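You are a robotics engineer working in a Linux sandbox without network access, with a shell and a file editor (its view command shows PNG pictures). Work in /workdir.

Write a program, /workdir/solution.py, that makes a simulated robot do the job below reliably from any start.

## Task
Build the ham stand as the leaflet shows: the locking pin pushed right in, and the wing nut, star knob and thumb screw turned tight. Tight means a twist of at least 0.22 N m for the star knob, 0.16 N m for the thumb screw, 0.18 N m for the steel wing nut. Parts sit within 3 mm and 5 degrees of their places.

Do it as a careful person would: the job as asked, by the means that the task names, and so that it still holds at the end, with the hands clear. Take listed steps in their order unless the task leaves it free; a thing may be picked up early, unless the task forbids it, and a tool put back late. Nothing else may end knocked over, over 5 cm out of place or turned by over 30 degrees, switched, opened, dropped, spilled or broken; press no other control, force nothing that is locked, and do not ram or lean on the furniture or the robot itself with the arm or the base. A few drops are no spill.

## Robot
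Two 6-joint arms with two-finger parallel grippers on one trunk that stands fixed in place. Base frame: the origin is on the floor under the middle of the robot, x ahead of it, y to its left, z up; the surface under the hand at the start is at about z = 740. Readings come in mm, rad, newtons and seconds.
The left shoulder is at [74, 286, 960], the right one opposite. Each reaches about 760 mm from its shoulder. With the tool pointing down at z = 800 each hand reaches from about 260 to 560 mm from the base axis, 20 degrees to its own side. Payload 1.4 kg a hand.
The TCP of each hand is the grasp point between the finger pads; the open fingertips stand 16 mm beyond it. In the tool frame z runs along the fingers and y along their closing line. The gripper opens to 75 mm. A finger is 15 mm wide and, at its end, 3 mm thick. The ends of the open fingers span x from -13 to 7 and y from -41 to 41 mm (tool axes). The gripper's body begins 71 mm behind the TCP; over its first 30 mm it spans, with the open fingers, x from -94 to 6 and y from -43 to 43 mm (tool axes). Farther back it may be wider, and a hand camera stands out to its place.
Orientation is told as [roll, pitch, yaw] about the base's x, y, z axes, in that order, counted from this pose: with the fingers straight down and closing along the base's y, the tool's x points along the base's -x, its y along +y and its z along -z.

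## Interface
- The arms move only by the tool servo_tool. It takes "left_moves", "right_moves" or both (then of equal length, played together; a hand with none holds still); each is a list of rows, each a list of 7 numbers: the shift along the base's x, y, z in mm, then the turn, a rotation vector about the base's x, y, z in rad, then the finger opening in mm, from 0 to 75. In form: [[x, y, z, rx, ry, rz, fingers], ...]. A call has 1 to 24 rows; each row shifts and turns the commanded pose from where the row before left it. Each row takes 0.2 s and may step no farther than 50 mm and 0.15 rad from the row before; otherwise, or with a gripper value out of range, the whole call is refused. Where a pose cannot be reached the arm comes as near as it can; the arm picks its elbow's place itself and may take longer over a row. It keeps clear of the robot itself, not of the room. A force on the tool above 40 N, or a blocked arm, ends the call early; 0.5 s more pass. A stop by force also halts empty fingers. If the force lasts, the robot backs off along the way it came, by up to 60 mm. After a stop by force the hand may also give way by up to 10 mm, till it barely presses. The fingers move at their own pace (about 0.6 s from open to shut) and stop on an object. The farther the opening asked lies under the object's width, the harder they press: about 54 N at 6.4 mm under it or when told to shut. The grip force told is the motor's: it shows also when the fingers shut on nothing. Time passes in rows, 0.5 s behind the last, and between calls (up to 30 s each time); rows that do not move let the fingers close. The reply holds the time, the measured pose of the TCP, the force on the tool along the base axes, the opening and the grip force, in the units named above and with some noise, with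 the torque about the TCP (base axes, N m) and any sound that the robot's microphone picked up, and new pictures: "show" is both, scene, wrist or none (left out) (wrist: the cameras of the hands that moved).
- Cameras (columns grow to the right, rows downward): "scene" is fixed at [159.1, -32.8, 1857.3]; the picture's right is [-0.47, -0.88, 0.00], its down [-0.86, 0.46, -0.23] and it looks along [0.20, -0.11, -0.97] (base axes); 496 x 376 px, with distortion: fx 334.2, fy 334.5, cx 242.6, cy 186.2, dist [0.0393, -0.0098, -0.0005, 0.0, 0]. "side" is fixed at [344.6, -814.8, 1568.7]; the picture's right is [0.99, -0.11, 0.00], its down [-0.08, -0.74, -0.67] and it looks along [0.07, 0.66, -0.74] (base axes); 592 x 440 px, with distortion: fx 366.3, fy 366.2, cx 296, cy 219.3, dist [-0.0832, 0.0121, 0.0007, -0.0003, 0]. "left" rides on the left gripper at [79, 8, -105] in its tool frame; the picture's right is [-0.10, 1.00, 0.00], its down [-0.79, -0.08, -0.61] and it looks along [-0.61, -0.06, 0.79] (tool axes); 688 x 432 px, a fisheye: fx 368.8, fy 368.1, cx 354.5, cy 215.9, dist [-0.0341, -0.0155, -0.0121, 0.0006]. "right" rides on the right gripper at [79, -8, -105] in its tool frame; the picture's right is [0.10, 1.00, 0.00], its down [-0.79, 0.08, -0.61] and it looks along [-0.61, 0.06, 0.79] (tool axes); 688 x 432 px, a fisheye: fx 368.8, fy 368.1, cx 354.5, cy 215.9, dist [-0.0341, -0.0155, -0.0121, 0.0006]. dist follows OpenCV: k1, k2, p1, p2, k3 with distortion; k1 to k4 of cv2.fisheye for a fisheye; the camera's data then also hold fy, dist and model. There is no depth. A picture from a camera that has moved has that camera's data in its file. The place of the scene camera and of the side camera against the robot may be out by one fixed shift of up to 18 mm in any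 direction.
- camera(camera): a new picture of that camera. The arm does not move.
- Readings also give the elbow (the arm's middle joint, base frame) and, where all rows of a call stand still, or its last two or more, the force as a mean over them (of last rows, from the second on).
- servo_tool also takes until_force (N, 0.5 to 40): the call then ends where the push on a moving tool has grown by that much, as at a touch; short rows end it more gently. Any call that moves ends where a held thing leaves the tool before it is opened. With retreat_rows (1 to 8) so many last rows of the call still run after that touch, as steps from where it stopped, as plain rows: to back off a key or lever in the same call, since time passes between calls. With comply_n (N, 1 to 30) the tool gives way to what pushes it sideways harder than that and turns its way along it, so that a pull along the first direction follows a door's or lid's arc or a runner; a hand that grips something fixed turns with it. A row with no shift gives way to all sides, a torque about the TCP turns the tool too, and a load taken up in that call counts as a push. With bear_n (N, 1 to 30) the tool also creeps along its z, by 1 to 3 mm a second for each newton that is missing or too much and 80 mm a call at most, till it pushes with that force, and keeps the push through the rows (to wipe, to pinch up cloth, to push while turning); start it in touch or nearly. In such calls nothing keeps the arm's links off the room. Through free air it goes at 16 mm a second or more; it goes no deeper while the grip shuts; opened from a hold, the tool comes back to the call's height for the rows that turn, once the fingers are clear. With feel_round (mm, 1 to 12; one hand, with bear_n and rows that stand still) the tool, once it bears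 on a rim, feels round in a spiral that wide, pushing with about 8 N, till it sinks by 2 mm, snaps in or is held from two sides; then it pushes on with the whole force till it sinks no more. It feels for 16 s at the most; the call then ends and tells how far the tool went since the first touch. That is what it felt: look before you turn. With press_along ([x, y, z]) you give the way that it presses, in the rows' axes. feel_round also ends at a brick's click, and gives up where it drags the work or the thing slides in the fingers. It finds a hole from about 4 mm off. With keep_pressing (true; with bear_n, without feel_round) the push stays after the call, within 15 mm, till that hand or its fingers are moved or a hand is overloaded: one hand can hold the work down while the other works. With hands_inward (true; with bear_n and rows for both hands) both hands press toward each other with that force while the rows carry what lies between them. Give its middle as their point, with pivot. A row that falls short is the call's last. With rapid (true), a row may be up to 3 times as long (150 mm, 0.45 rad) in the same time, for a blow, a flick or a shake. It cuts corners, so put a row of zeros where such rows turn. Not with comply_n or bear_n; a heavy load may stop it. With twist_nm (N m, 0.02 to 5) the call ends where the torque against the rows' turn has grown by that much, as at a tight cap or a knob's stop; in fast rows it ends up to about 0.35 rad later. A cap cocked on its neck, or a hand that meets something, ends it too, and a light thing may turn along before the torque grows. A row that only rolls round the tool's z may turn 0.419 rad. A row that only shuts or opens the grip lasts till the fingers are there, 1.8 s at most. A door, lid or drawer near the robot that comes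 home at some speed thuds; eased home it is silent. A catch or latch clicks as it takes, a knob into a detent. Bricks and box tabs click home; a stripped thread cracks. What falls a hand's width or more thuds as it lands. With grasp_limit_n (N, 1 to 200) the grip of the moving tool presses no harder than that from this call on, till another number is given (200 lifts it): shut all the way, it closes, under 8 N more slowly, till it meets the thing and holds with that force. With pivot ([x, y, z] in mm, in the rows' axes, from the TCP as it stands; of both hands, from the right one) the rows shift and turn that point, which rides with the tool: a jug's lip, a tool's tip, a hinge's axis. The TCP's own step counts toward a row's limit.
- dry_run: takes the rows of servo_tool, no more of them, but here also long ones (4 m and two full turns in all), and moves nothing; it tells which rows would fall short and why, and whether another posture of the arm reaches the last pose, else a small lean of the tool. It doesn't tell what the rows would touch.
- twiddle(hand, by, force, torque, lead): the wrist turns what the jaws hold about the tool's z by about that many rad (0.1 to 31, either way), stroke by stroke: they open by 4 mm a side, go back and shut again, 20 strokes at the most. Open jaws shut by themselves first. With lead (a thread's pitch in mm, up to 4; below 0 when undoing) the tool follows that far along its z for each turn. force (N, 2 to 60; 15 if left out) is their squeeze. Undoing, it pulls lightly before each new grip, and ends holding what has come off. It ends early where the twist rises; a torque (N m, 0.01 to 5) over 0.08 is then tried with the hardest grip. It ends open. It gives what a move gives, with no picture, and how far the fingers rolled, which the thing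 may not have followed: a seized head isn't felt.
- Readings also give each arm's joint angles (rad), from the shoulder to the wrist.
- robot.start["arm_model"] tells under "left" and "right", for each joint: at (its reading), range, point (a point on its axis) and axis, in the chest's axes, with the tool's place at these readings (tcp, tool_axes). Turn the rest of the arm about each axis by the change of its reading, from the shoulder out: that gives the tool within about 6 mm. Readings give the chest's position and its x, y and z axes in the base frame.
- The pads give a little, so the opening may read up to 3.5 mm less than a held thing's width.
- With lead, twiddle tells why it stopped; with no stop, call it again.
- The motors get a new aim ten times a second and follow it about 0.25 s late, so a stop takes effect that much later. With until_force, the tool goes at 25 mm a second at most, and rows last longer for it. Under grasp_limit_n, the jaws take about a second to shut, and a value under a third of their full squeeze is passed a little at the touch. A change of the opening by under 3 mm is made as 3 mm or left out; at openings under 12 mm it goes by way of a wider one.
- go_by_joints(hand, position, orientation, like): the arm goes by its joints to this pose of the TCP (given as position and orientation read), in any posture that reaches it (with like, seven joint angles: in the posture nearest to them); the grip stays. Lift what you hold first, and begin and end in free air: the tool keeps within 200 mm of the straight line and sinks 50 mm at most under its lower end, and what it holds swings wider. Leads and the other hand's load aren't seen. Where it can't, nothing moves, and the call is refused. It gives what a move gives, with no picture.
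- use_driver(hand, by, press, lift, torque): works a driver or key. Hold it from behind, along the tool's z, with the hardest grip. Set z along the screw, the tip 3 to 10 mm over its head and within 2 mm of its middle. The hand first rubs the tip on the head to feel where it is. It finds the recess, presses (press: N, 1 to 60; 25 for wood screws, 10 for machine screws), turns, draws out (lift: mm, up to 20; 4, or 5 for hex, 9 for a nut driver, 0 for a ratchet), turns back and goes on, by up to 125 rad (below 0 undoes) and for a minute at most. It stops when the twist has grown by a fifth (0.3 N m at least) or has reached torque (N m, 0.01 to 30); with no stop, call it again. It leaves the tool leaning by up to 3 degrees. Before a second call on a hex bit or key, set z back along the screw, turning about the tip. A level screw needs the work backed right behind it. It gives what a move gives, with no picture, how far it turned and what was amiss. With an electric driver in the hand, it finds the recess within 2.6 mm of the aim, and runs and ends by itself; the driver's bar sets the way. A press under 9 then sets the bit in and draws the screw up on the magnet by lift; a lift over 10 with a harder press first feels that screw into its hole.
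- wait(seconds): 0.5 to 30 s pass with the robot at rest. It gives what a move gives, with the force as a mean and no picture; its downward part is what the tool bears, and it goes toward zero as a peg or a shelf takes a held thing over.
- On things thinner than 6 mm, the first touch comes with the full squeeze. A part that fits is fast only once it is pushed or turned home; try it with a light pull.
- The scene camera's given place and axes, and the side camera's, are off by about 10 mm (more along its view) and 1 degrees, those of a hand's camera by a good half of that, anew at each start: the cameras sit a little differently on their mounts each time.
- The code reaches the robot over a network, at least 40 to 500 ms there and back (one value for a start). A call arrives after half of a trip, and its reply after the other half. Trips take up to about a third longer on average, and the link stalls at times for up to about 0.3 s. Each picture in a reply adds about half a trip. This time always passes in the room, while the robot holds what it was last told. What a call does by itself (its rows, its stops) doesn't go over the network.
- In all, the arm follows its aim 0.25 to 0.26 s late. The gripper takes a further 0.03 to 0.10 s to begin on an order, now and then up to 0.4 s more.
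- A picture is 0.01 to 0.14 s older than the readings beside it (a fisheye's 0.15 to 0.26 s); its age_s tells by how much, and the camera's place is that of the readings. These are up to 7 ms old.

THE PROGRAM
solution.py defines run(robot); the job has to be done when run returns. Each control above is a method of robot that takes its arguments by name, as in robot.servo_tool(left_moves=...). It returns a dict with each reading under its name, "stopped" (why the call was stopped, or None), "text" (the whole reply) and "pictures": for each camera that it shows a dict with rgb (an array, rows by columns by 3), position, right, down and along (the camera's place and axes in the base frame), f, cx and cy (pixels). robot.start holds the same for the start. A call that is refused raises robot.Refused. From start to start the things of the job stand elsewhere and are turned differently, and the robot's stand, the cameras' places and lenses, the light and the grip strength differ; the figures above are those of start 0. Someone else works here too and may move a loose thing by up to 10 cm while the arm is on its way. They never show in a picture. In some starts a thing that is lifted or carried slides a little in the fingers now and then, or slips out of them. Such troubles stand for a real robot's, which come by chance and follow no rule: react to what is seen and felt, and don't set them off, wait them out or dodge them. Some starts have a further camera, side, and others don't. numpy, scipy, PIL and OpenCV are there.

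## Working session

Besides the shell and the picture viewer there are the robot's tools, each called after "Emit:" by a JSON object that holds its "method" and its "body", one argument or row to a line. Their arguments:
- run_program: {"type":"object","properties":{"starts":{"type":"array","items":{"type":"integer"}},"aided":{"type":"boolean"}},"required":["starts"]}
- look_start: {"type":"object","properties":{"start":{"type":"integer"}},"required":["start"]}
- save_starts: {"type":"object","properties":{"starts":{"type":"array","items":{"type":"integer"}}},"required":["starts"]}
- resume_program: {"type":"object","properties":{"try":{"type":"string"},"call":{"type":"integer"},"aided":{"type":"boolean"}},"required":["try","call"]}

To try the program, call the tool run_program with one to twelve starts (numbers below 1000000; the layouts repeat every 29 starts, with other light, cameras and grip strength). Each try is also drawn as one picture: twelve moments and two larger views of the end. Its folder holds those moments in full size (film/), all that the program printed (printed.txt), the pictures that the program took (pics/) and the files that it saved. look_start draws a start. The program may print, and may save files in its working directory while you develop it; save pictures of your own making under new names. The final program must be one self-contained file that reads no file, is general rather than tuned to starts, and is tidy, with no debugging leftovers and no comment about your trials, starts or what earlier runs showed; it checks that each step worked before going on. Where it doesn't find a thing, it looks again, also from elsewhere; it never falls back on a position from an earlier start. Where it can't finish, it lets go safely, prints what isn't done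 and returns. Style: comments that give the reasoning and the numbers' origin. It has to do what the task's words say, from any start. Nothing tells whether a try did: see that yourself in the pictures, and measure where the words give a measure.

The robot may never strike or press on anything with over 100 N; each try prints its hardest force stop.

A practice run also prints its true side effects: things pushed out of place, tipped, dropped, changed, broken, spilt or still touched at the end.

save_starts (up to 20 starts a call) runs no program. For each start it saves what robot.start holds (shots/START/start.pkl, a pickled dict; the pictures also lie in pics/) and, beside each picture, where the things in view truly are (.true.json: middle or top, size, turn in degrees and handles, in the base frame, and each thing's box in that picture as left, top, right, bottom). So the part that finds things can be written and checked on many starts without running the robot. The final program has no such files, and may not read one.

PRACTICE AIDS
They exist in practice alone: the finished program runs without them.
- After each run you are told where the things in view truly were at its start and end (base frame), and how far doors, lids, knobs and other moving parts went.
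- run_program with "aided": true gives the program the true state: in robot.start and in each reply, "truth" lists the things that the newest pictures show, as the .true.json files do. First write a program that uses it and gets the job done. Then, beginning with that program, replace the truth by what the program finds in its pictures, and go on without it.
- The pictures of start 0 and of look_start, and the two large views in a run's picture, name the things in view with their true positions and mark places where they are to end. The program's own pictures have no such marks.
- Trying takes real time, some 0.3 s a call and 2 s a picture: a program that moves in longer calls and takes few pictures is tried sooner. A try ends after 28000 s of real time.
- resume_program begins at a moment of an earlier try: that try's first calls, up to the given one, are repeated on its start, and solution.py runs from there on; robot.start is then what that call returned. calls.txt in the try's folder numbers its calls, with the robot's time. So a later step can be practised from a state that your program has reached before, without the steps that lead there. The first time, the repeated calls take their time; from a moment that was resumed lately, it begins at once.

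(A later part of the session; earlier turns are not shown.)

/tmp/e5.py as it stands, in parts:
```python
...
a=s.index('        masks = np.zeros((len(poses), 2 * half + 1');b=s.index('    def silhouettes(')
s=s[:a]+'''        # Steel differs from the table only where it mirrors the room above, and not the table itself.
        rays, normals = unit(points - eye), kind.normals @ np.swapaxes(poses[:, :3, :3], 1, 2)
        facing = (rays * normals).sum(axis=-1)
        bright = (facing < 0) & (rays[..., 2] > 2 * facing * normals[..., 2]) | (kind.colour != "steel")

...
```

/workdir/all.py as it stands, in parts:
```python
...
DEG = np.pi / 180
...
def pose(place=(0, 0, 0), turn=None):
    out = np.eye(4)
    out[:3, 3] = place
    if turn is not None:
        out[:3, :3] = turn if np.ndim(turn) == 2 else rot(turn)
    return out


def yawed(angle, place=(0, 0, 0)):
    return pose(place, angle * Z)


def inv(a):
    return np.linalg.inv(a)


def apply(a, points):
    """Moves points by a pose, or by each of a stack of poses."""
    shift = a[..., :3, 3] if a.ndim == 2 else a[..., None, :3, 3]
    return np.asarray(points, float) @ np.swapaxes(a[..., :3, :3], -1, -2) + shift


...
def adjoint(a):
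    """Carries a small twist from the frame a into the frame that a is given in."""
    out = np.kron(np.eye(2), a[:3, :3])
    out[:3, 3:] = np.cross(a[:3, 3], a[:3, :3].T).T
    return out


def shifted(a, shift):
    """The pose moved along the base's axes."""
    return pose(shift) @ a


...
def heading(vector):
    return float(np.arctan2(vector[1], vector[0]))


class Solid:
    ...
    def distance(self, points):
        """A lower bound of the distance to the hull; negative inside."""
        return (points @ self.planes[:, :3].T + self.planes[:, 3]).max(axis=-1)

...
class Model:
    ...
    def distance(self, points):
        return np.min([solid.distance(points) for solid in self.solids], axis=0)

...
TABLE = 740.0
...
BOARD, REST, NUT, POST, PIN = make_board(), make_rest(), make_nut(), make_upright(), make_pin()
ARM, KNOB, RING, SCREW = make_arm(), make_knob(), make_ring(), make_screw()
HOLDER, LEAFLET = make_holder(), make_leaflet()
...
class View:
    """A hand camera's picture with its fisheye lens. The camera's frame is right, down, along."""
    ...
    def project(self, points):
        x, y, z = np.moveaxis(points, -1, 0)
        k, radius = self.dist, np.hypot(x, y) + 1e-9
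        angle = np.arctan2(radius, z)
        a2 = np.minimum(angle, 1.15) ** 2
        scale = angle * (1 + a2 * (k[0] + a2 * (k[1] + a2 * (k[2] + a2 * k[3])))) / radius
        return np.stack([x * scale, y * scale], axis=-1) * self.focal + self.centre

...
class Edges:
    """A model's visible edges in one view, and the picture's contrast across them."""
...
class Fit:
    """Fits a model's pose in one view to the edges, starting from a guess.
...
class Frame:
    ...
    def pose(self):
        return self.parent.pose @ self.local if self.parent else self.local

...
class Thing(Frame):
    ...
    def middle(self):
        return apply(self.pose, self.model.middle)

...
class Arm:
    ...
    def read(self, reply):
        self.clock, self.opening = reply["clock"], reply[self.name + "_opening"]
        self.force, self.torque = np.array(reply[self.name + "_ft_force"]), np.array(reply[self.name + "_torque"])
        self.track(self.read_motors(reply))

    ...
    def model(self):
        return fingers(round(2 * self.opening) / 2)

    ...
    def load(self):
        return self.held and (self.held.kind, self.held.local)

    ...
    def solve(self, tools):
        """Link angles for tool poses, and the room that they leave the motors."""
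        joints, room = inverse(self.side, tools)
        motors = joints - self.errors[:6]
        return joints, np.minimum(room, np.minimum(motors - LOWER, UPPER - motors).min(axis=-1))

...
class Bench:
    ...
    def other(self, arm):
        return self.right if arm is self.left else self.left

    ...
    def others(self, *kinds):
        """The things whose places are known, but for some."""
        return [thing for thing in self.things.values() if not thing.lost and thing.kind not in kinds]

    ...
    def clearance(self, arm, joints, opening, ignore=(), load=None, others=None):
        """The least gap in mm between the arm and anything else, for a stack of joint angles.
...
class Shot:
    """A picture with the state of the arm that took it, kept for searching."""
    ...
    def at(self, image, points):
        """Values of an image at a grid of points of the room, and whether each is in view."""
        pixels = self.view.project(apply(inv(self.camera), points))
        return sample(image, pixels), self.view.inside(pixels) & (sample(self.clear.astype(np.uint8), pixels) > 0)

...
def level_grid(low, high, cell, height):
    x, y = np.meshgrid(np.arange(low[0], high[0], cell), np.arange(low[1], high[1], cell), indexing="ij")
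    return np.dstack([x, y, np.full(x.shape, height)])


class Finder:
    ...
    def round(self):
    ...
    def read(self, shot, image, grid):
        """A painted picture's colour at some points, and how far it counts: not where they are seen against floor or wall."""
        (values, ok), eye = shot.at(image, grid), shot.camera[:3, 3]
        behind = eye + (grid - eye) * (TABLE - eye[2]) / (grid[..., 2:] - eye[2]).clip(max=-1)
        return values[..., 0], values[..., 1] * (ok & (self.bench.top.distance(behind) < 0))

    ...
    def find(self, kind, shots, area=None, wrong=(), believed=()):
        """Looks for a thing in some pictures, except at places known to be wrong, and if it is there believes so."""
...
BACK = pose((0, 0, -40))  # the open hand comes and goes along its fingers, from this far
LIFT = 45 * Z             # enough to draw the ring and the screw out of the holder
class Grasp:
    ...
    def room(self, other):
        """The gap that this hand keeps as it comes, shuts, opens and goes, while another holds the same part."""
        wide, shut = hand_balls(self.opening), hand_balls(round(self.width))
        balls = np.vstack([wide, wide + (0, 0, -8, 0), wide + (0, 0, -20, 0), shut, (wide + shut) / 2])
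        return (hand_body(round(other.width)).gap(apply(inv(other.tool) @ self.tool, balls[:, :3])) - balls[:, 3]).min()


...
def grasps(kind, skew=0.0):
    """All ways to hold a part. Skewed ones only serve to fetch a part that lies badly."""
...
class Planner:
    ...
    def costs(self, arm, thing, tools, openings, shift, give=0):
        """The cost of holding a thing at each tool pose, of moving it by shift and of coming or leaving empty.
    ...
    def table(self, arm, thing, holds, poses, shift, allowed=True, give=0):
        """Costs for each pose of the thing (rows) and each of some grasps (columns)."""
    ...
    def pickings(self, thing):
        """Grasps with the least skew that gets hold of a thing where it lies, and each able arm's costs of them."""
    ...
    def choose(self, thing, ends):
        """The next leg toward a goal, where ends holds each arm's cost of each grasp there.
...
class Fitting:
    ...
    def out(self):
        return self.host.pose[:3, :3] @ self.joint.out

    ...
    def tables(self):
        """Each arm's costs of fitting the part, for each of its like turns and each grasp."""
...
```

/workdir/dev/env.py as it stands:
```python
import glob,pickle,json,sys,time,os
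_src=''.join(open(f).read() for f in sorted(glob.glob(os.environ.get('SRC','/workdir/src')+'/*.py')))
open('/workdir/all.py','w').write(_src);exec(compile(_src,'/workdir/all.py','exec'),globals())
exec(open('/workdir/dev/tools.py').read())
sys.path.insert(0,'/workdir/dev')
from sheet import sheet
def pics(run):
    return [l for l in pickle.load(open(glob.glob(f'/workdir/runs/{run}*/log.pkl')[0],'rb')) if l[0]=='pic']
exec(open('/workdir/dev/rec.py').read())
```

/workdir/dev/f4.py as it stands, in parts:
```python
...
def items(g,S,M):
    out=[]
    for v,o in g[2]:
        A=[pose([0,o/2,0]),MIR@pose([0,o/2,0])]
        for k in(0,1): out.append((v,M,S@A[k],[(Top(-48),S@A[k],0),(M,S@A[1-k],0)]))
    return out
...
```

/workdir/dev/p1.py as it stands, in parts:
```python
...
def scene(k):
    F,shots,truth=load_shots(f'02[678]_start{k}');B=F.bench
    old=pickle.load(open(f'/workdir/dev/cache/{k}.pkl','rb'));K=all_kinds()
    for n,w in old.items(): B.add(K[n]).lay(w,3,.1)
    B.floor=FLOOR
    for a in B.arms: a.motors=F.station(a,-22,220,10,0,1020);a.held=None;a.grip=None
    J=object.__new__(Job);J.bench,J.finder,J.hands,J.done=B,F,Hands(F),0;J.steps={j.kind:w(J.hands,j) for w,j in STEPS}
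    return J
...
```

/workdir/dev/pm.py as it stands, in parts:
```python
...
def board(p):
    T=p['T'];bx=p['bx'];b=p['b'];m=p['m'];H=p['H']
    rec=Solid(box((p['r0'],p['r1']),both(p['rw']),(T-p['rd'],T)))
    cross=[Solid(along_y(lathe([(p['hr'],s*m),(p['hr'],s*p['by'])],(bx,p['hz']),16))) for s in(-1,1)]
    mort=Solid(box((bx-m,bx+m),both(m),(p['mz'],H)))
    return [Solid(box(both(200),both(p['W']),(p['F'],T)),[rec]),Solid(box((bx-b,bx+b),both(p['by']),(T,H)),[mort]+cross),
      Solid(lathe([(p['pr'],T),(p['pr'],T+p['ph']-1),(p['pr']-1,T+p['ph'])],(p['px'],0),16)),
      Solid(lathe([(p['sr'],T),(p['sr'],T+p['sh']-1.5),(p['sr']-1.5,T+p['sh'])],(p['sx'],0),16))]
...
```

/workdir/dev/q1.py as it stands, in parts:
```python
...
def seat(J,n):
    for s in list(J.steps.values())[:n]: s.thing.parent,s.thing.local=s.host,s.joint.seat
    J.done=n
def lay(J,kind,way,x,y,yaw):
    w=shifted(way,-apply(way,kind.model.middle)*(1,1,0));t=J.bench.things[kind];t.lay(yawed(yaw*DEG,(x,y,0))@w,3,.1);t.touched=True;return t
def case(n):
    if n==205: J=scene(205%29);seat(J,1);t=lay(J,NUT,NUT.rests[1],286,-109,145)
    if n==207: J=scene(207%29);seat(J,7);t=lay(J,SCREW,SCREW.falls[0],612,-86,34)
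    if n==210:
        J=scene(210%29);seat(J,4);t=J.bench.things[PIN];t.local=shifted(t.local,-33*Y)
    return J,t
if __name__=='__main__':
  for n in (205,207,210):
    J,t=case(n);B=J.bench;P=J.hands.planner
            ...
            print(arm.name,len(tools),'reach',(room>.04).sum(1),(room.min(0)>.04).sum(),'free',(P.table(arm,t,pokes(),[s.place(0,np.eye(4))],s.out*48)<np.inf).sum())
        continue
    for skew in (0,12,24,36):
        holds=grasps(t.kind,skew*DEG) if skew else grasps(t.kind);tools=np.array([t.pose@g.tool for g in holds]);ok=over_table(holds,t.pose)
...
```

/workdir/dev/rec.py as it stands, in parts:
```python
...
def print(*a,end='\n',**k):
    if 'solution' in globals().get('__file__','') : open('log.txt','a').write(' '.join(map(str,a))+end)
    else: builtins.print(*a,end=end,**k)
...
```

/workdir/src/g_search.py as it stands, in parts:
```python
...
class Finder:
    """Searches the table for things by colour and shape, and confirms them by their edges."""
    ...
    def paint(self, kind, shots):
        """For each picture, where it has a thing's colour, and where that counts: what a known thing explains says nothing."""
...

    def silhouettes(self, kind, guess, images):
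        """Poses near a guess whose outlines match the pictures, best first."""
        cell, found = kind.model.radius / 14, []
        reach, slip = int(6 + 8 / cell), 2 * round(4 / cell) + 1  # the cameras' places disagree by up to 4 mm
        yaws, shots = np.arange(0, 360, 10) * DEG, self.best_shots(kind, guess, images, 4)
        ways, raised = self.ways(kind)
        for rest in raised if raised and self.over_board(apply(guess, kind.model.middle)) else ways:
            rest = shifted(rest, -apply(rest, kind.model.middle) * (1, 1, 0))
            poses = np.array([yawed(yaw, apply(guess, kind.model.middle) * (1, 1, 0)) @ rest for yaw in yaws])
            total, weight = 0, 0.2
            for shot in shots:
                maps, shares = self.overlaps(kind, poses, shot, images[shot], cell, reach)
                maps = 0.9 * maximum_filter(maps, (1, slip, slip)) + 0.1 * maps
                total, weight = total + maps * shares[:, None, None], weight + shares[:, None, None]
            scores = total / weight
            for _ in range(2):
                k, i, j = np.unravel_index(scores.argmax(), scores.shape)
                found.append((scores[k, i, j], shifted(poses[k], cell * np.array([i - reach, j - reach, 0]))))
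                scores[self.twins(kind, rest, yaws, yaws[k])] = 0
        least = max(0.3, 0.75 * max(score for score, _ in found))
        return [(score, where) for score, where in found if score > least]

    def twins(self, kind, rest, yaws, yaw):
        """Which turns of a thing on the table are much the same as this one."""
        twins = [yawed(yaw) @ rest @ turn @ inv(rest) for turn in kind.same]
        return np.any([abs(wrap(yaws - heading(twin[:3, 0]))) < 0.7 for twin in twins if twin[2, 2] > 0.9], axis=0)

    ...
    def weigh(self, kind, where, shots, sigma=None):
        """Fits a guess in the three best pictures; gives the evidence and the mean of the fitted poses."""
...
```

View /workdir/runs/072_start207/film.png

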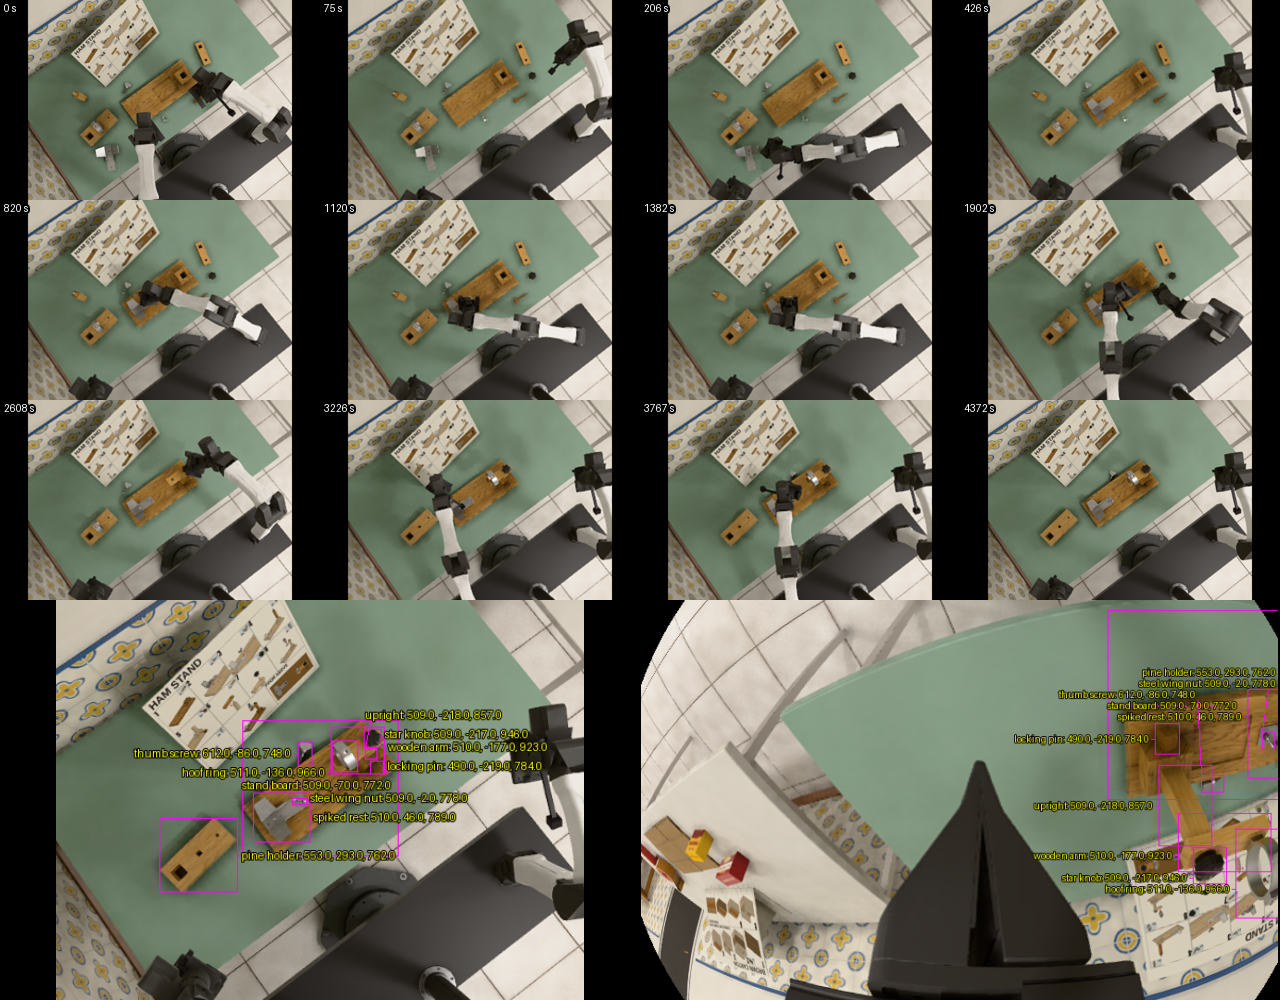

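View /workdir/runs/072_start210/film.png

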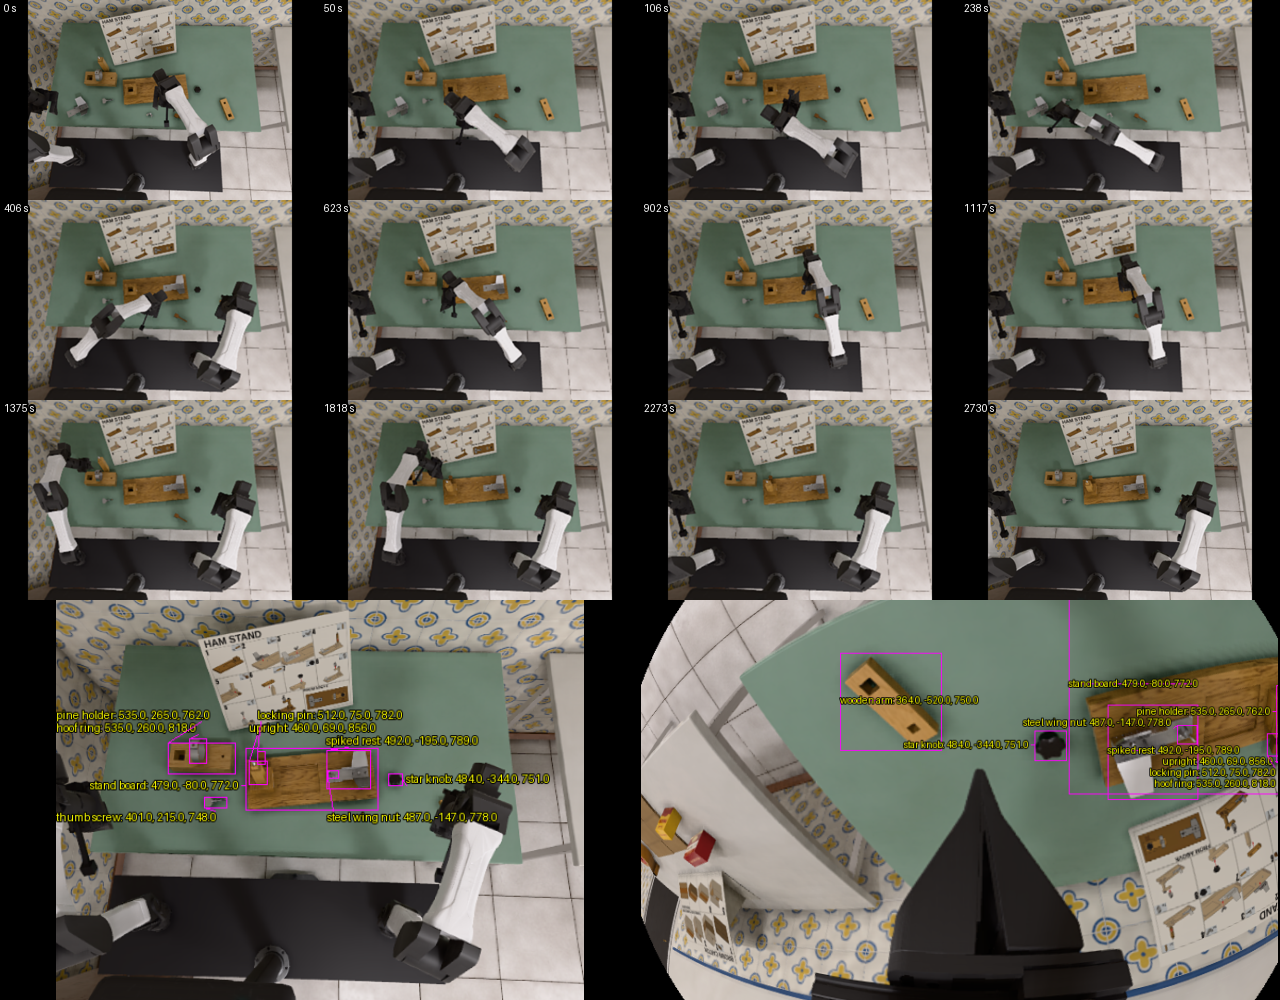

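```bash
cd /workdir && export OMP_NUM_THREADS=1 && python - <<'E'
s=open('dev/q1.py').read()
s=s.replace("def case(n):","""def board(J,x,y,yaw):
    b=J.bench.things[BOARD];old=b.pose.copy();b.lay(yawed(yaw*DEG,(x,y,740)),1,.01);return b.pose@inv(old)
def case(n):
    if n==203:
        J=scene(0);seat(J,7);board(J,494,-150,-87);t=J.bench.things[SCREW]
    """.rstrip(' '))
s=s.replace("seat(J,1);","seat(J,1);board(J,385,-56,-94);").replace("seat(J,7);t=lay","seat(J,7);board(J,509,-70,-90);t=lay").replace("seat(J,4);","seat(J,4);board(J,479,-80,97);")
s=s.replace("for n in (205,207,210):","for n in (203,205,207,210):")
s=s.replace("        continue\n","""            ok=room.min(0)>.04;q=arm.solve(tools[ok])[0];q2=arm.solve(shifted(tools[ok],s.out*48))[0];q3=arm.solve(tools[ok]@BACK)[0]
            for o in (B.things[POST],B.things[LEAFLET],B.things[BOARD],B.things[RING]) if ok.any() else ():
                ig=[x for x in B.things.values() if x is not o]+[B.other(arm)]
                print('  ',o.kind.name,[B.clearance(arm,x,0,ig).round().astype(int).tolist() for x in (q,q2,q3)])
        continue
""")
s+="""    for k in range(3):
        t0=time.time()
        try: P.choose(t,{a:c.min(0) for a,c in J.steps[t.kind].tables().items()})
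        except Trouble as e: print(e)
        print(round(time.time()-t0),'s')
"""
open('dev/q1.py','w').write(s)
E
timeout 500 python dev/q1.py 2>&1 | sed 's/np.int64//g'
```

```text
203 board [ 494. -150.  775.] -87 leaflet [ 668. -147.  740.] thing [563. 163. 780.] [-309.   85.   40.]
  0 left 1588 over 236 reach 48 free [(33), (36), (36)]
  0 right 1588 over 236 reach 8 free [(6), (8), (8)]
  12 left 17196 over 2736 reach 568 free [(296), (321), (327)]
  12 right 17196 over 2736 reach 63 free [(46), (49), (52)]
  24 left 17560 over 3376 reach 817 free [(245), (310), (369)]
  24 right 17560 over 3376 reach 117 free [(31), (38), (41)]
  36 left 17304 over 3808 reach 976 free [(104), (167), (236)]
  36 right 17304 over 3808 reach 220 free [(12), (26), (37)]
leg thumb screw 7.2 left w 34 skew 0.0 spot 0.0 1.0 0.0
7 s
leg thumb screw 7.0 left w 34 skew 0.0 spot 0.0 1.0 0.0
8 s
leg thumb screw 7.2 left w 34 skew 0.0 spot 0.0 1.0 0.0
7 s
205 board [385. -56. 775.] -94 leaflet [632.   5. 740.] thing [ 286. -109.  750.] [ 60. -95.  10.]
  0 left 1132 over 340 reach 172 free [(1), (2), (2)]
  0 right 1132 over 340 reach 193 free [(13), (14), (15)]
  12 left 9840 over 2012 reach 832 free [(4), (19), (33)]
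  12 right 9840 over 2012 reach 1351 free [(71), (99), (126)]
  24 left 8904 over 1168 reach 449 free [(1), (12), (49)]
  24 right 8904 over 1168 reach 814 free [(31), (74), (138)]
  36 left 7712 over 756 reach 357 free [(8), (17), (48)]
  36 right 7712 over 756 reach 459 free [(3), (21), (77)]
leg wing nut 1.2 right w 3.4 skew 0.0 direct
3 s
leg wing nut 1.2 right w 3.4 skew 0.0 direct
3 s
leg wing nut 1.2 right w 3.4 skew 0.0 direct
3 s
207 board [509. -70. 775.] -90 leaflet [750. -28. 740.] thing [612. -86. 748.] [ 16. 103.   8.]
  0 left 1588 over 113 reach 1 free [(0), (0), (0)]
  0 right 1588 over 113 reach 3 free [(0), (0), (0)]
  12 left 17196 over 477 reach 2 free [(0), (0), (0)]
  12 right 17196 over 477 reach 4 free [(0), (0), (0)]
  24 left 17560 over 381 reach 5 free [(0), (0), (0)]
  24 right 17560 over 381 reach 2 free [(0), (0), (0)]
  36 left 17304 over 241 reach 1 free [(0), (0), (1)]
  36 right 17304 over 241 reach 4 free [(0), (0), (0)]
no hand can take the thumb screw
9 s
no hand can take the thumb screw
9 s
no hand can take the thumb screw
9 s
210 board [479. -80. 775.] 97 leaflet [682. -10. 740.] thing [511.  75. 784.] [150. -50.  45.]
left 611 reach [36 31 14] 12 free 0
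   upright [[-11, 10, -1, -25, 30, 11, 6, 25, 13, 37, -11, 9], [37, 16, -1, -25, 30, 42, 6, 26, 13, 37, -11, 16], [-4, 37, 20, -14, 43, 16, 23, 41, 19, 41, 2, 37]]
   leaflet [[44, 16, -1, -25, 30, 42, 6, 26, 13, 37, -11, 16], [44, 13, -1, -25, 16, 42, 6, 26, -8, 10, -11, 16], [78, 42, 20, -14, 60, 67, 23, 47, 19, 53, 2, 42]]
   board [[17, 12, -1, -25, 14, 11, 6, 15, 8, 18, -11, 13], [29, 16, -1, -25, 23, 27, 6, 26, 13, 24, -11, 16], [26, 25, 20, -14, 28, 19, 23, 28, 19, 21, 2, 24]]
   hoof ring [[15, -44, -44, -50, -31, 4, -16, -2, -40, -49, -36, -44], [8, -27, -46, -31, -16, -2, -16, -7, -49, -24, -13, -29], [-3, -25, -36, -37, -11, -5, -22, -21, -35, -40, -23, -25]]
right 611 reach [4 4 0] 0 free 0
```

```bash
cd /workdir && head -3 runs/072_start205/calls.txt; ls runs/072_start205/pics | grep png | tail -32 | tr '\n' ' '; cat runs/072_start205/pics/$(ls runs/072_start205/pics | grep json | tail -1) | head -c 600; python - <<'E'
import cv2,glob,numpy as np
fs=sorted(glob.glob('/workdir/runs/072_start205/pics/*.png'),key=lambda f:int(f.split('/')[-1].split('_')[0]))[-8:]
ims=[cv2.putText(cv2.imread(f),f.split('/')[-1],(5,20),0,.6,(0,255,255),2) for f in fs]
cv2.imwrite('/workdir/v/a.png',np.vstack([np.hstack(ims[i:i+2]) for i in (2,4,6)]))
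E
```

```text
1 0.8 s go_by_joints
2 1.6 s go_by_joints
3 6.1 s servo_tool
339_right.png 342_left.png 346_right.png 348_right.png 351_right.png 355_right.png 359_left.png 363_right.png 366_right.png 369_right.png 373_left.png 376_right.png 378_right.png 381_right.png 385_right.png 388_left.png 392_right.png 396_right.png 399_right.png 402_left.png 405_right.png 407_right.png 410_right.png 414_right.png 417_left.png 420_right.png 423_right.png 426_right.png 429_left.png 433_right.png 435_right.png 438_right.png {"position": [228.8, -14.1, 880.3], "right": [0.6962, 0.6818, -0.2247], "down": [0.5101, -0.2496, 0.8231], "along": [0.5052, -0.6877, -0.5215], "f": 368.8, "cx": 354.5, "cy": 215.9, "fy": 368.1, "dist": [-0.0341, -0.0155, -0.0121, 0.0006], "model": "fisheye", "age_s": 0.197}
```

View /workdir/v/a.png

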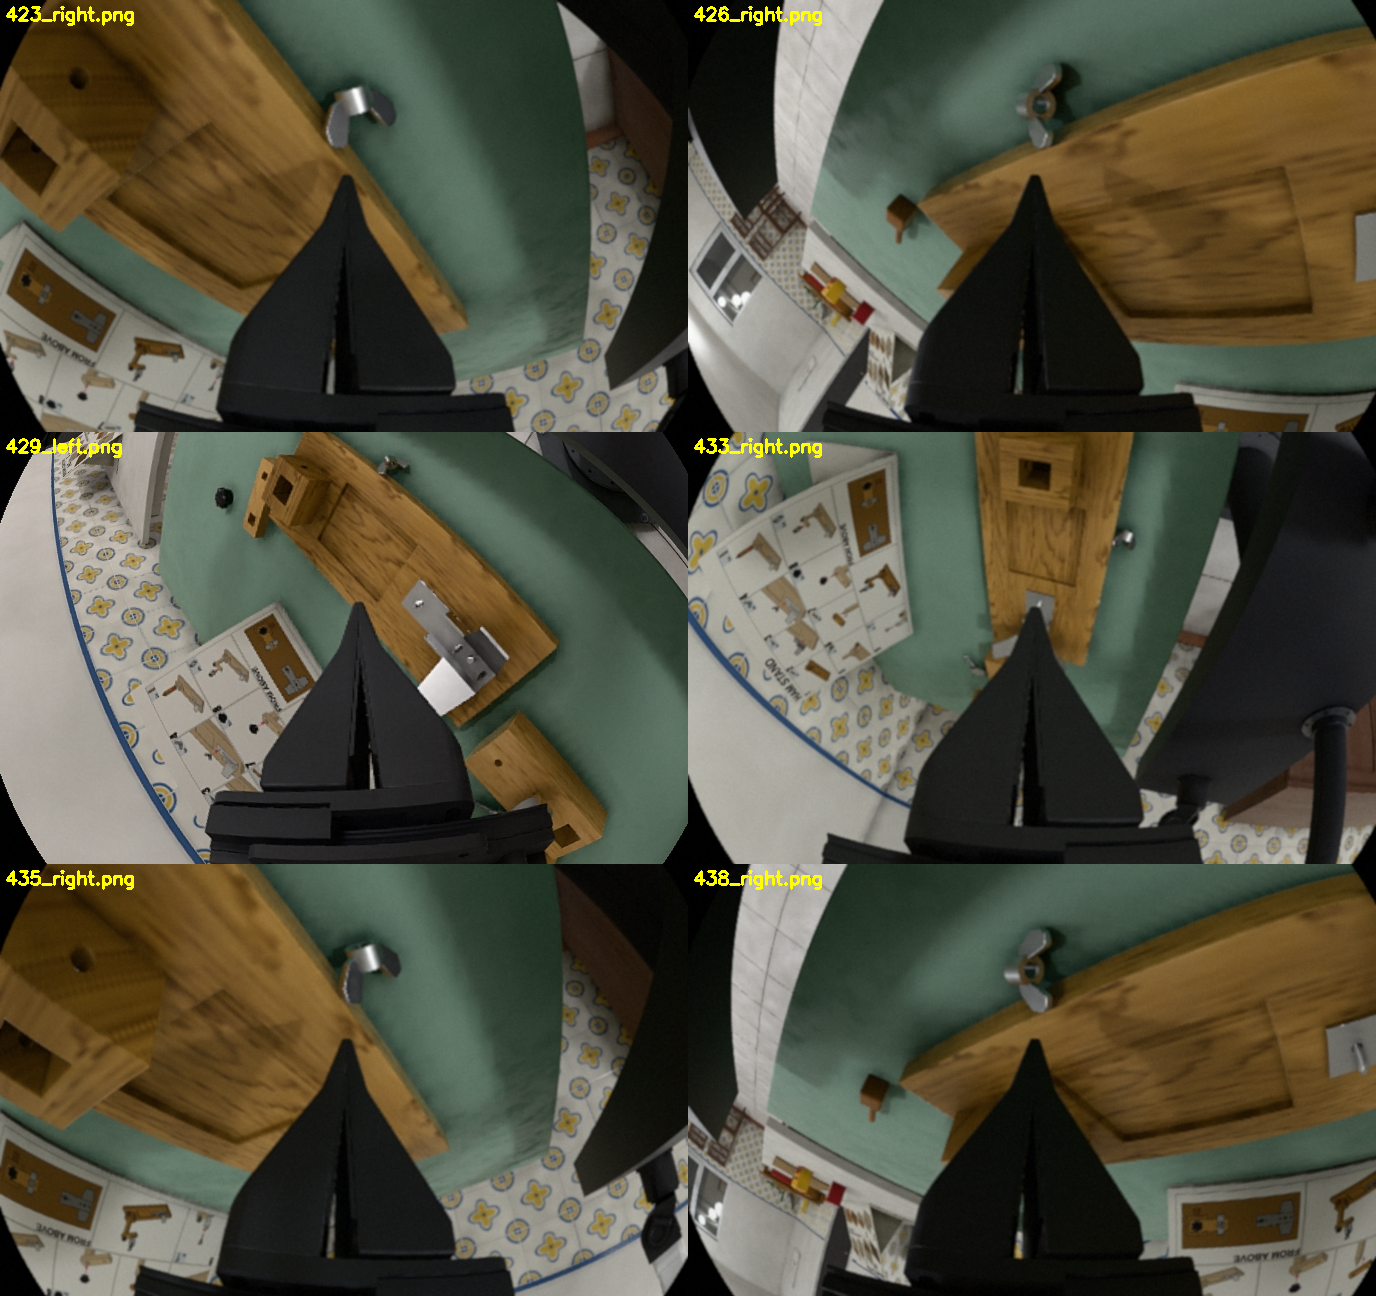

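```bash
cd /workdir && export OMP_NUM_THREADS=1 && cat > dev/q2.py <<'E'
# finder on the pictures of a final run: cameras from fitting the board
from q1 import *
def shot(J,run,name):
    B=J.bench;p=json.load(open(f'/workdir/runs/{run}/pics/{name}.json'));p['rgb']=cv2.imread(f'/workdir/runs/{run}/pics/{name}.png')[...,::-1].copy()
    v=View(p);arm=getattr(B,name.split('_')[1]);arm.opening=0;s=Shot(arm,v)
    cam=pose(p['position'],Rotation.from_matrix(np.column_stack([p[k] for k in('right','down','along')])).as_matrix());b=B.things[BOARD]
    for sig in (1,.5,.1):
        root=adjoint(inv(b.pose)@cam)*np.array([8,8,8,.05,.05,.05])*sig
        f=Fit(v,BOARD.model,inv(cam)@b.pose,root@root.T,s.screens);cam=b.pose@inv(f.seen)
    s.camera=cam;print(name,'board support',round(f.support,2));return s
if __name__=='__main__':
    J,t=case(205);F=J.finder;true=t.pose.copy()
    for names in (('435_right','438_right'),('423_right','426_right')):
        S=[shot(J,'072_start205',n) for n in names]
        F.green[J.bench.right]=np.median(np.vstack([s.at(s.view.channels,level_grid((215,-200),(260,0),4,TABLE))[0].reshape(-1,3) for s in S]),0)
        ow=F.weigh
        def w(kind,g,shots,sigma=None):
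            e,wh=ow(kind,g,shots,sigma);print('   ',round(e,2),apply(wh,kind.model.middle).round(),wh[2,:3].round(2),round(heading(wh[:3,0])/DEG));return e,wh
        F.weigh=w
        print(F.find(NUT,S,t.middle[:2]+[[-42],[42]],believed=[true]),t.middle.round(),t.pose[2,:3].round(2),round(heading(t.pose[:3,0])/DEG));del F.weigh
        h,c=J.hands.planner.pickings(t);print(h[0].skew,{a.name:(r.min().round(1),(r<np.inf).sum()) for a,r in c.items()})
        try: J.hands.planner.choose(t,{a:c.min(0) for a,c in J.steps[t.kind].tables().items()})
        except Trouble as e: print(e)
E
timeout 300 python dev/q2.py 2>&1 | sed 's/np.[a-z]*64//g' | tail -50; cat runs/072_start205/calls.txt | awk '{d=$2-p; p=$2; if (d>12) printf "%s:%d ", $1,d}'
```

```text
    -0.1 [ 296. -124.  747.] [0.29 0.96 0.  ] -9
    -0.2 [ 291. -132.  771.] [-0.29  0.96  0.  ] -136
    -0.12 [ 288. -117.  747.] [0. 1. 0.] 149
    -0.06 [ 286. -119.  746.] [ 0.    0.91 -0.41] 136
    -0.05 [ 287. -115.  747.] [-0.29  0.96  0.  ] 148
    -0.08 [ 299. -132.  747.] [0. 1. 0.] -57
    -0.05 [ 300. -131.  746.] [ 0.    0.91 -0.41] -48
    -0.09 [ 299. -132.  747.] [0.29 0.96 0.  ] -54
    -0.12 [ 284. -109.  747.] [0. 1. 0.] 112
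    -0.16 [ 285. -104.  747.] [0.29 0.96 0.  ] 101
True [ 287. -115.  747.] [-0.29  0.96  0.  ] 148
0.6283185307179586 {}
no hand can take the wing nut
423_right board support 0.48
426_right board support 0.66
    -0.12 [ 294. -119.  747.] [0. 1. 0.] -159
    -0.1 [ 288. -118.  747.] [0. 1. 0.] 155
    -0.11 [ 297. -120.  746.] [ 0.    0.91 -0.41] -147
    -0.13 [ 288. -118.  746.] [ 0.    0.91 -0.41] 151
    -0.09 [ 295. -117.  747.] [-0.29  0.96  0.  ] -156
    -0.09 [ 288. -116.  747.] [-0.29  0.96  0.  ] 153
    -0.12 [ 292. -118.  747.] [0.29 0.96 0.  ] -166
    -0.14 [ 295. -125.  747.] [0.29 0.96 0.  ] -11
    -0.12 [ 294. -119.  747.] [0. 1. 0.] -159
    -0.09 [ 288. -118.  747.] [0. 1. 0.] 155
    -0.12 [ 297. -120.  746.] [ 0.    0.91 -0.41] -147
    -0.12 [ 291. -118.  746.] [ 0.    0.91 -0.41] 148
    -0.13 [ 295. -118.  747.] [-0.29  0.96  0.  ] -157
    -0.09 [ 288. -116.  747.] [-0.29  0.96  0.  ] 153
    -0.11 [ 292. -118.  747.] [0.29 0.96 0.  ] -166
    -0.12 [ 295. -127.  747.] [0.29 0.96 0.  ] -18
    -0.11 [ 297. -128.  747.] [0. 1. 0.] -19
    -0.12 [ 294. -125.  747.] [0. 1. 0.] 174
    -0.11 [ 297. -130.  746.] [ 0.    0.91 -0.41] -37
    -0.13 [ 293. -124.  746.] [ 0.    0.91 -0.41] 158
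    -0.11 [ 296. -123.  747.] [-0.29  0.96  0.  ] -160
    -0.16 [ 295. -128.  747.] [-0.29  0.96  0.  ] -35
    -0.13 [ 296. -127.  747.] [0.29 0.96 0.  ] -24
    -0.09 [ 291. -123.  747.] [0.29 0.96 0.  ] 158
    -0.15 [ 284. -118.  747.] [0. 1. 0.] 129
    -0.21 [ 278. -120.  747.] [0. 1. 0.] -10
    -0.17 [ 285. -115.  746.] [ 0.    0.91 -0.41] 119
    -0.2 [ 280. -122.  746.] [ 0.    0.91 -0.41] -91
    -0.12 [ 284. -118.  747.] [-0.29  0.96  0.  ] 129
    -0.21 [ 278. -120.  747.] [-0.29  0.96  0.  ] -9
    -0.14 [ 286. -118.  747.] [0.29 0.96 0.  ] 121
    -0.17 [ 282. -122.  747.] [0.29 0.96 0.  ] -102
True [ 294. -119.  747.] [0. 1. 0.] -159
0.6283185307179586 {}
no hand can take the wing nut
62:34 171:14 186:35 212:25 222:35 228:34 239:35 246:13 251:34 257:16 262:35 268:12 273:29 279:12 283:35 288:35 294:12 299:24 310:27 316:32 327:20 337:26 343:30 354:22 363:28 368:29 380:33 
```

```bash
cd /workdir && export OMP_NUM_THREADS=1 && cat > dev/q3.py <<'E'
from q2 import *
import inspect,textwrap
src=open('/workdir/src/g_search.py').read()
a=src.index('    def silhouettes');b=src.index('    def twins')
exec(textwrap.dedent(src[a:b]).replace("least = max(0.3, 0.75 * max(score for score, _ in found))","least=0"));Finder.silhouettes=silhouettes
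J,t=case(205);F=J.finder;true=t.pose.copy();out=[]
for names in (('435_right','438_right'),('423_right','426_right')):
    S=[shot(J,'072_start205',n) for n in names]
    F.green[J.bench.right]=np.median(np.vstack([s.at(s.view.channels,level_grid((215,-200),(260,0),4,TABLE))[0].reshape(-1,3) for s in S]),0)
    im=F.paint(NUT,S);print('true',F.weigh(NUT,true,S)[0])
    for sc,g in F.silhouettes(NUT,true,im):
        e,wh=F.weigh(NUT,g,S);print('   ',round(sc,2),round(e,2),apply(wh,NUT.model.middle).round(),wh[2,:3].round(2),round(heading(wh[:3,0])/DEG))
    for s in S:
        p=s.view.project(apply(inv(s.camera),t.middle)).astype(int);sl=np.s_[max(p[1]-60,0):max(p[1]-60,0)+120,p[0]-60:p[0]+60]
        a=s.view.rgb.copy();e=Edges(s.view,NUT.model,inv(s.camera)@F.weigh(NUT,true,S)[1],[],2).pixels.round().astype(int);a[e[:,1],e[:,0]]=(255,0,0)
        out.append(cv2.resize(np.vstack([a[sl][...,::-1],(np.dstack([im[s][...,0],im[s][...,0],im[s][...,1]*.5+im[s][...,0]*.5])*255).astype(np.uint8)[sl]]),None,fx=3,fy=3))
cv2.imwrite('/workdir/v/a.png',np.hstack(out))
E
timeout 300 python dev/q3.py 2>&1 | sed 's/np.[a-z]*64//g' | tail -50
```

```text
435_right board support 0.44
438_right board support 0.64
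true -0.1774522204927856
    0.6 -0.1 [ 294. -117.  747.] [0. 1. 0.] -151
    0.48 -0.08 [ 292. -117.  747.] [0. 1. 0.] 162
    0.46 -0.15 [ 289. -123.  750.] [0. 0. 1.] 33
    0.37 -0.1 [ 289. -119.  750.] [0. 0. 1.] 157
    0.54 -0.09 [ 296. -116.  746.] [ 0.    0.91 -0.41] -136
    0.51 -0.08 [ 297. -124.  746.] [ 0.    0.91 -0.41] -7
    0.6 -0.11 [ 297. -118.  747.] [-0.29  0.96  0.  ] -150
    0.57 -0.05 [ 287. -115.  747.] [-0.29  0.96  0.  ] 148
    0.53 -0.1 [ 294. -118.  747.] [0.29 0.96 0.  ] -150
    0.49 -0.07 [ 299. -123.  747.] [0.29 0.96 0.  ] 2
423_right board support 0.48
426_right board support 0.66
true -0.18676641509852218
    0.61 -0.12 [ 294. -119.  747.] [0. 1. 0.] -159
    0.51 -0.1 [ 288. -118.  747.] [0. 1. 0.] 155
    0.38 -0.15 [ 287. -122.  750.] [0. 0. 1.] 137
    0.37 -0.17 [ 288. -121.  750.] [0. 0. 1.] 37
    0.57 -0.11 [ 297. -120.  746.] [ 0.    0.91 -0.41] -147
    0.49 -0.13 [ 288. -118.  746.] [ 0.    0.91 -0.41] 151
    0.59 -0.09 [ 295. -117.  747.] [-0.29  0.96  0.  ] -156
    0.58 -0.09 [ 288. -116.  747.] [-0.29  0.96  0.  ] 153
    0.58 -0.12 [ 292. -118.  747.] [0.29 0.96 0.  ] -166
    0.47 -0.14 [ 295. -125.  747.] [0.29 0.96 0.  ] -11
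```

View /workdir/v/a.png

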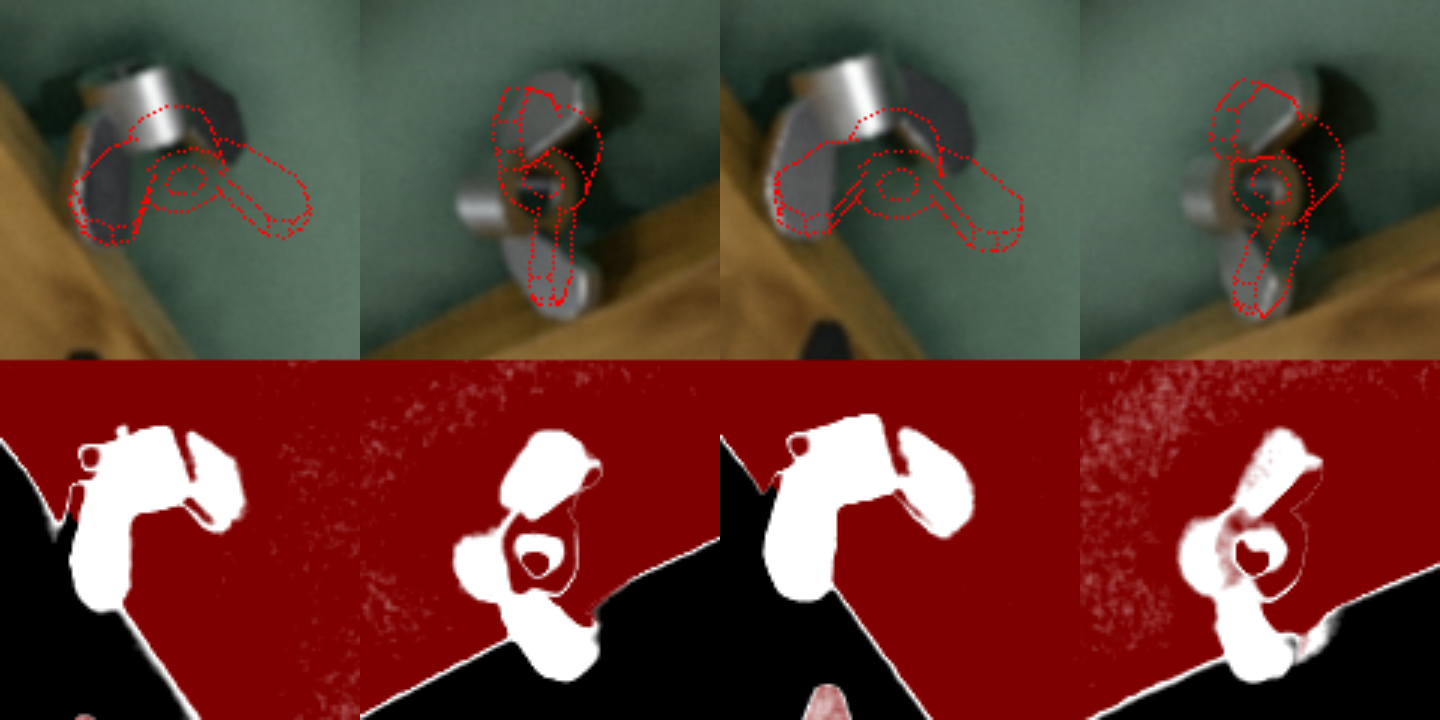

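```bash
cd /workdir && export OMP_NUM_THREADS=1 && cat > dev/q4.py <<'E'
from q1 import *
from multiprocessing import Pool
AX=Rotation.random(6000,0).as_matrix();AX=AX[AX[:,2,2]<-0.35]
def touch(J,t):
    B=J.bench;P=J.hands.planner;sk=apply(t.pose,t.kind.skin);pts=sk[B.rng.integers(len(sk),size=len(AX))];pts[:,2]=np.maximum(pts[:,2],745)
    T=np.tile(np.eye(4),(len(AX),1,1));T[:,:3,:3]=AX;T[:,:3,3]=pts-AX@(2,0,16)
    return [(P.costs(a,t,T,np.zeros((len(T),2)),20*Z)<np.inf).sum() for a in B.arms]
def pick(J,t):
    P=J.hands.planner
    for skew in (0,24):
        h=grasps(t.kind,skew*DEG) if skew else grasps(t.kind)
        if min(P.table(a,t,h,[t.pose],LIFT,give=2.5).min() for a in J.bench.arms)<np.inf: return True
    return False
def one(k):
    J=scene(k);seat(J,7);B=J.bench;rng=np.random.default_rng(k);out=[];b=B.things[BOARD];t=B.things[SCREW]
    while len(out)<8:
        p=apply(b.pose,(rng.normal(60,110),rng.normal(0,110),0));way=SCREW.falls[rng.integers(2)]
        on=(abs(apply(inv(b.pose),p)[:2])<(190,70)).all()
        lay(J,SCREW,shifted(way,24.2*Z*on),p[0],p[1],rng.uniform(0,360));sk=apply(t.pose,SCREW.skin)
        if B.top.distance(sk).max()>0 or min(o.model.distance(apply(inv(o.pose),sk)).min() for o in B.others(SCREW))<0: continue
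        ok=pick(J,t);out.append(('on' if on else 'far' if p[0]>b.middle[0] else 'near',ok,ok or sum(touch(J,t))>2,int(p[0]),int(p[1])))
    return k,out
if __name__=='__main__':
    J,t=case(207);t0=time.time();print('207',touch(J,t),time.time()-t0)
    from collections import Counter
    C=Counter()
    with Pool(2) as p:
        for k,out in p.imap(one,range(0,29,2)):
            C.update(o[:3] for o in out);print(k,[(o[0],int(o[2]),*o[3:]) for o in out if not o[1]],flush=True)
    print(sorted(C.items()))
E
timeout 400 python dev/q4.py 2>&1 | sed 's/np.[a-z]*64//g; s/np.True_/True/g; s/np.False_/False/g'
```

```text
207 [(2), (0)] 0.35148191452026367
0 [('on', 1, 479, -218), ('far', 1, 610, -238)]
2 [('on', 1, 425, -137)]
4 []
6 []
8 []
10 [('on', 1, 583, -184)]
12 [('far', 1, 592, -81)]
14 [('far', 1, 655, -141), ('far', 0, 627, -235), ('on', 1, 579, -194)]
16 [('on', 1, 478, -84)]
18 []
20 []
22 []
24 [('far', 1, 554, -184)]
26 [('on', 1, 459, -262)]
28 []
[(('far', False, False), 1), (('far', False, True), 4), (('far', True, True), 24), (('near', True, True), 39), (('on', False, True), 6), (('on', True, True), 46)]
```

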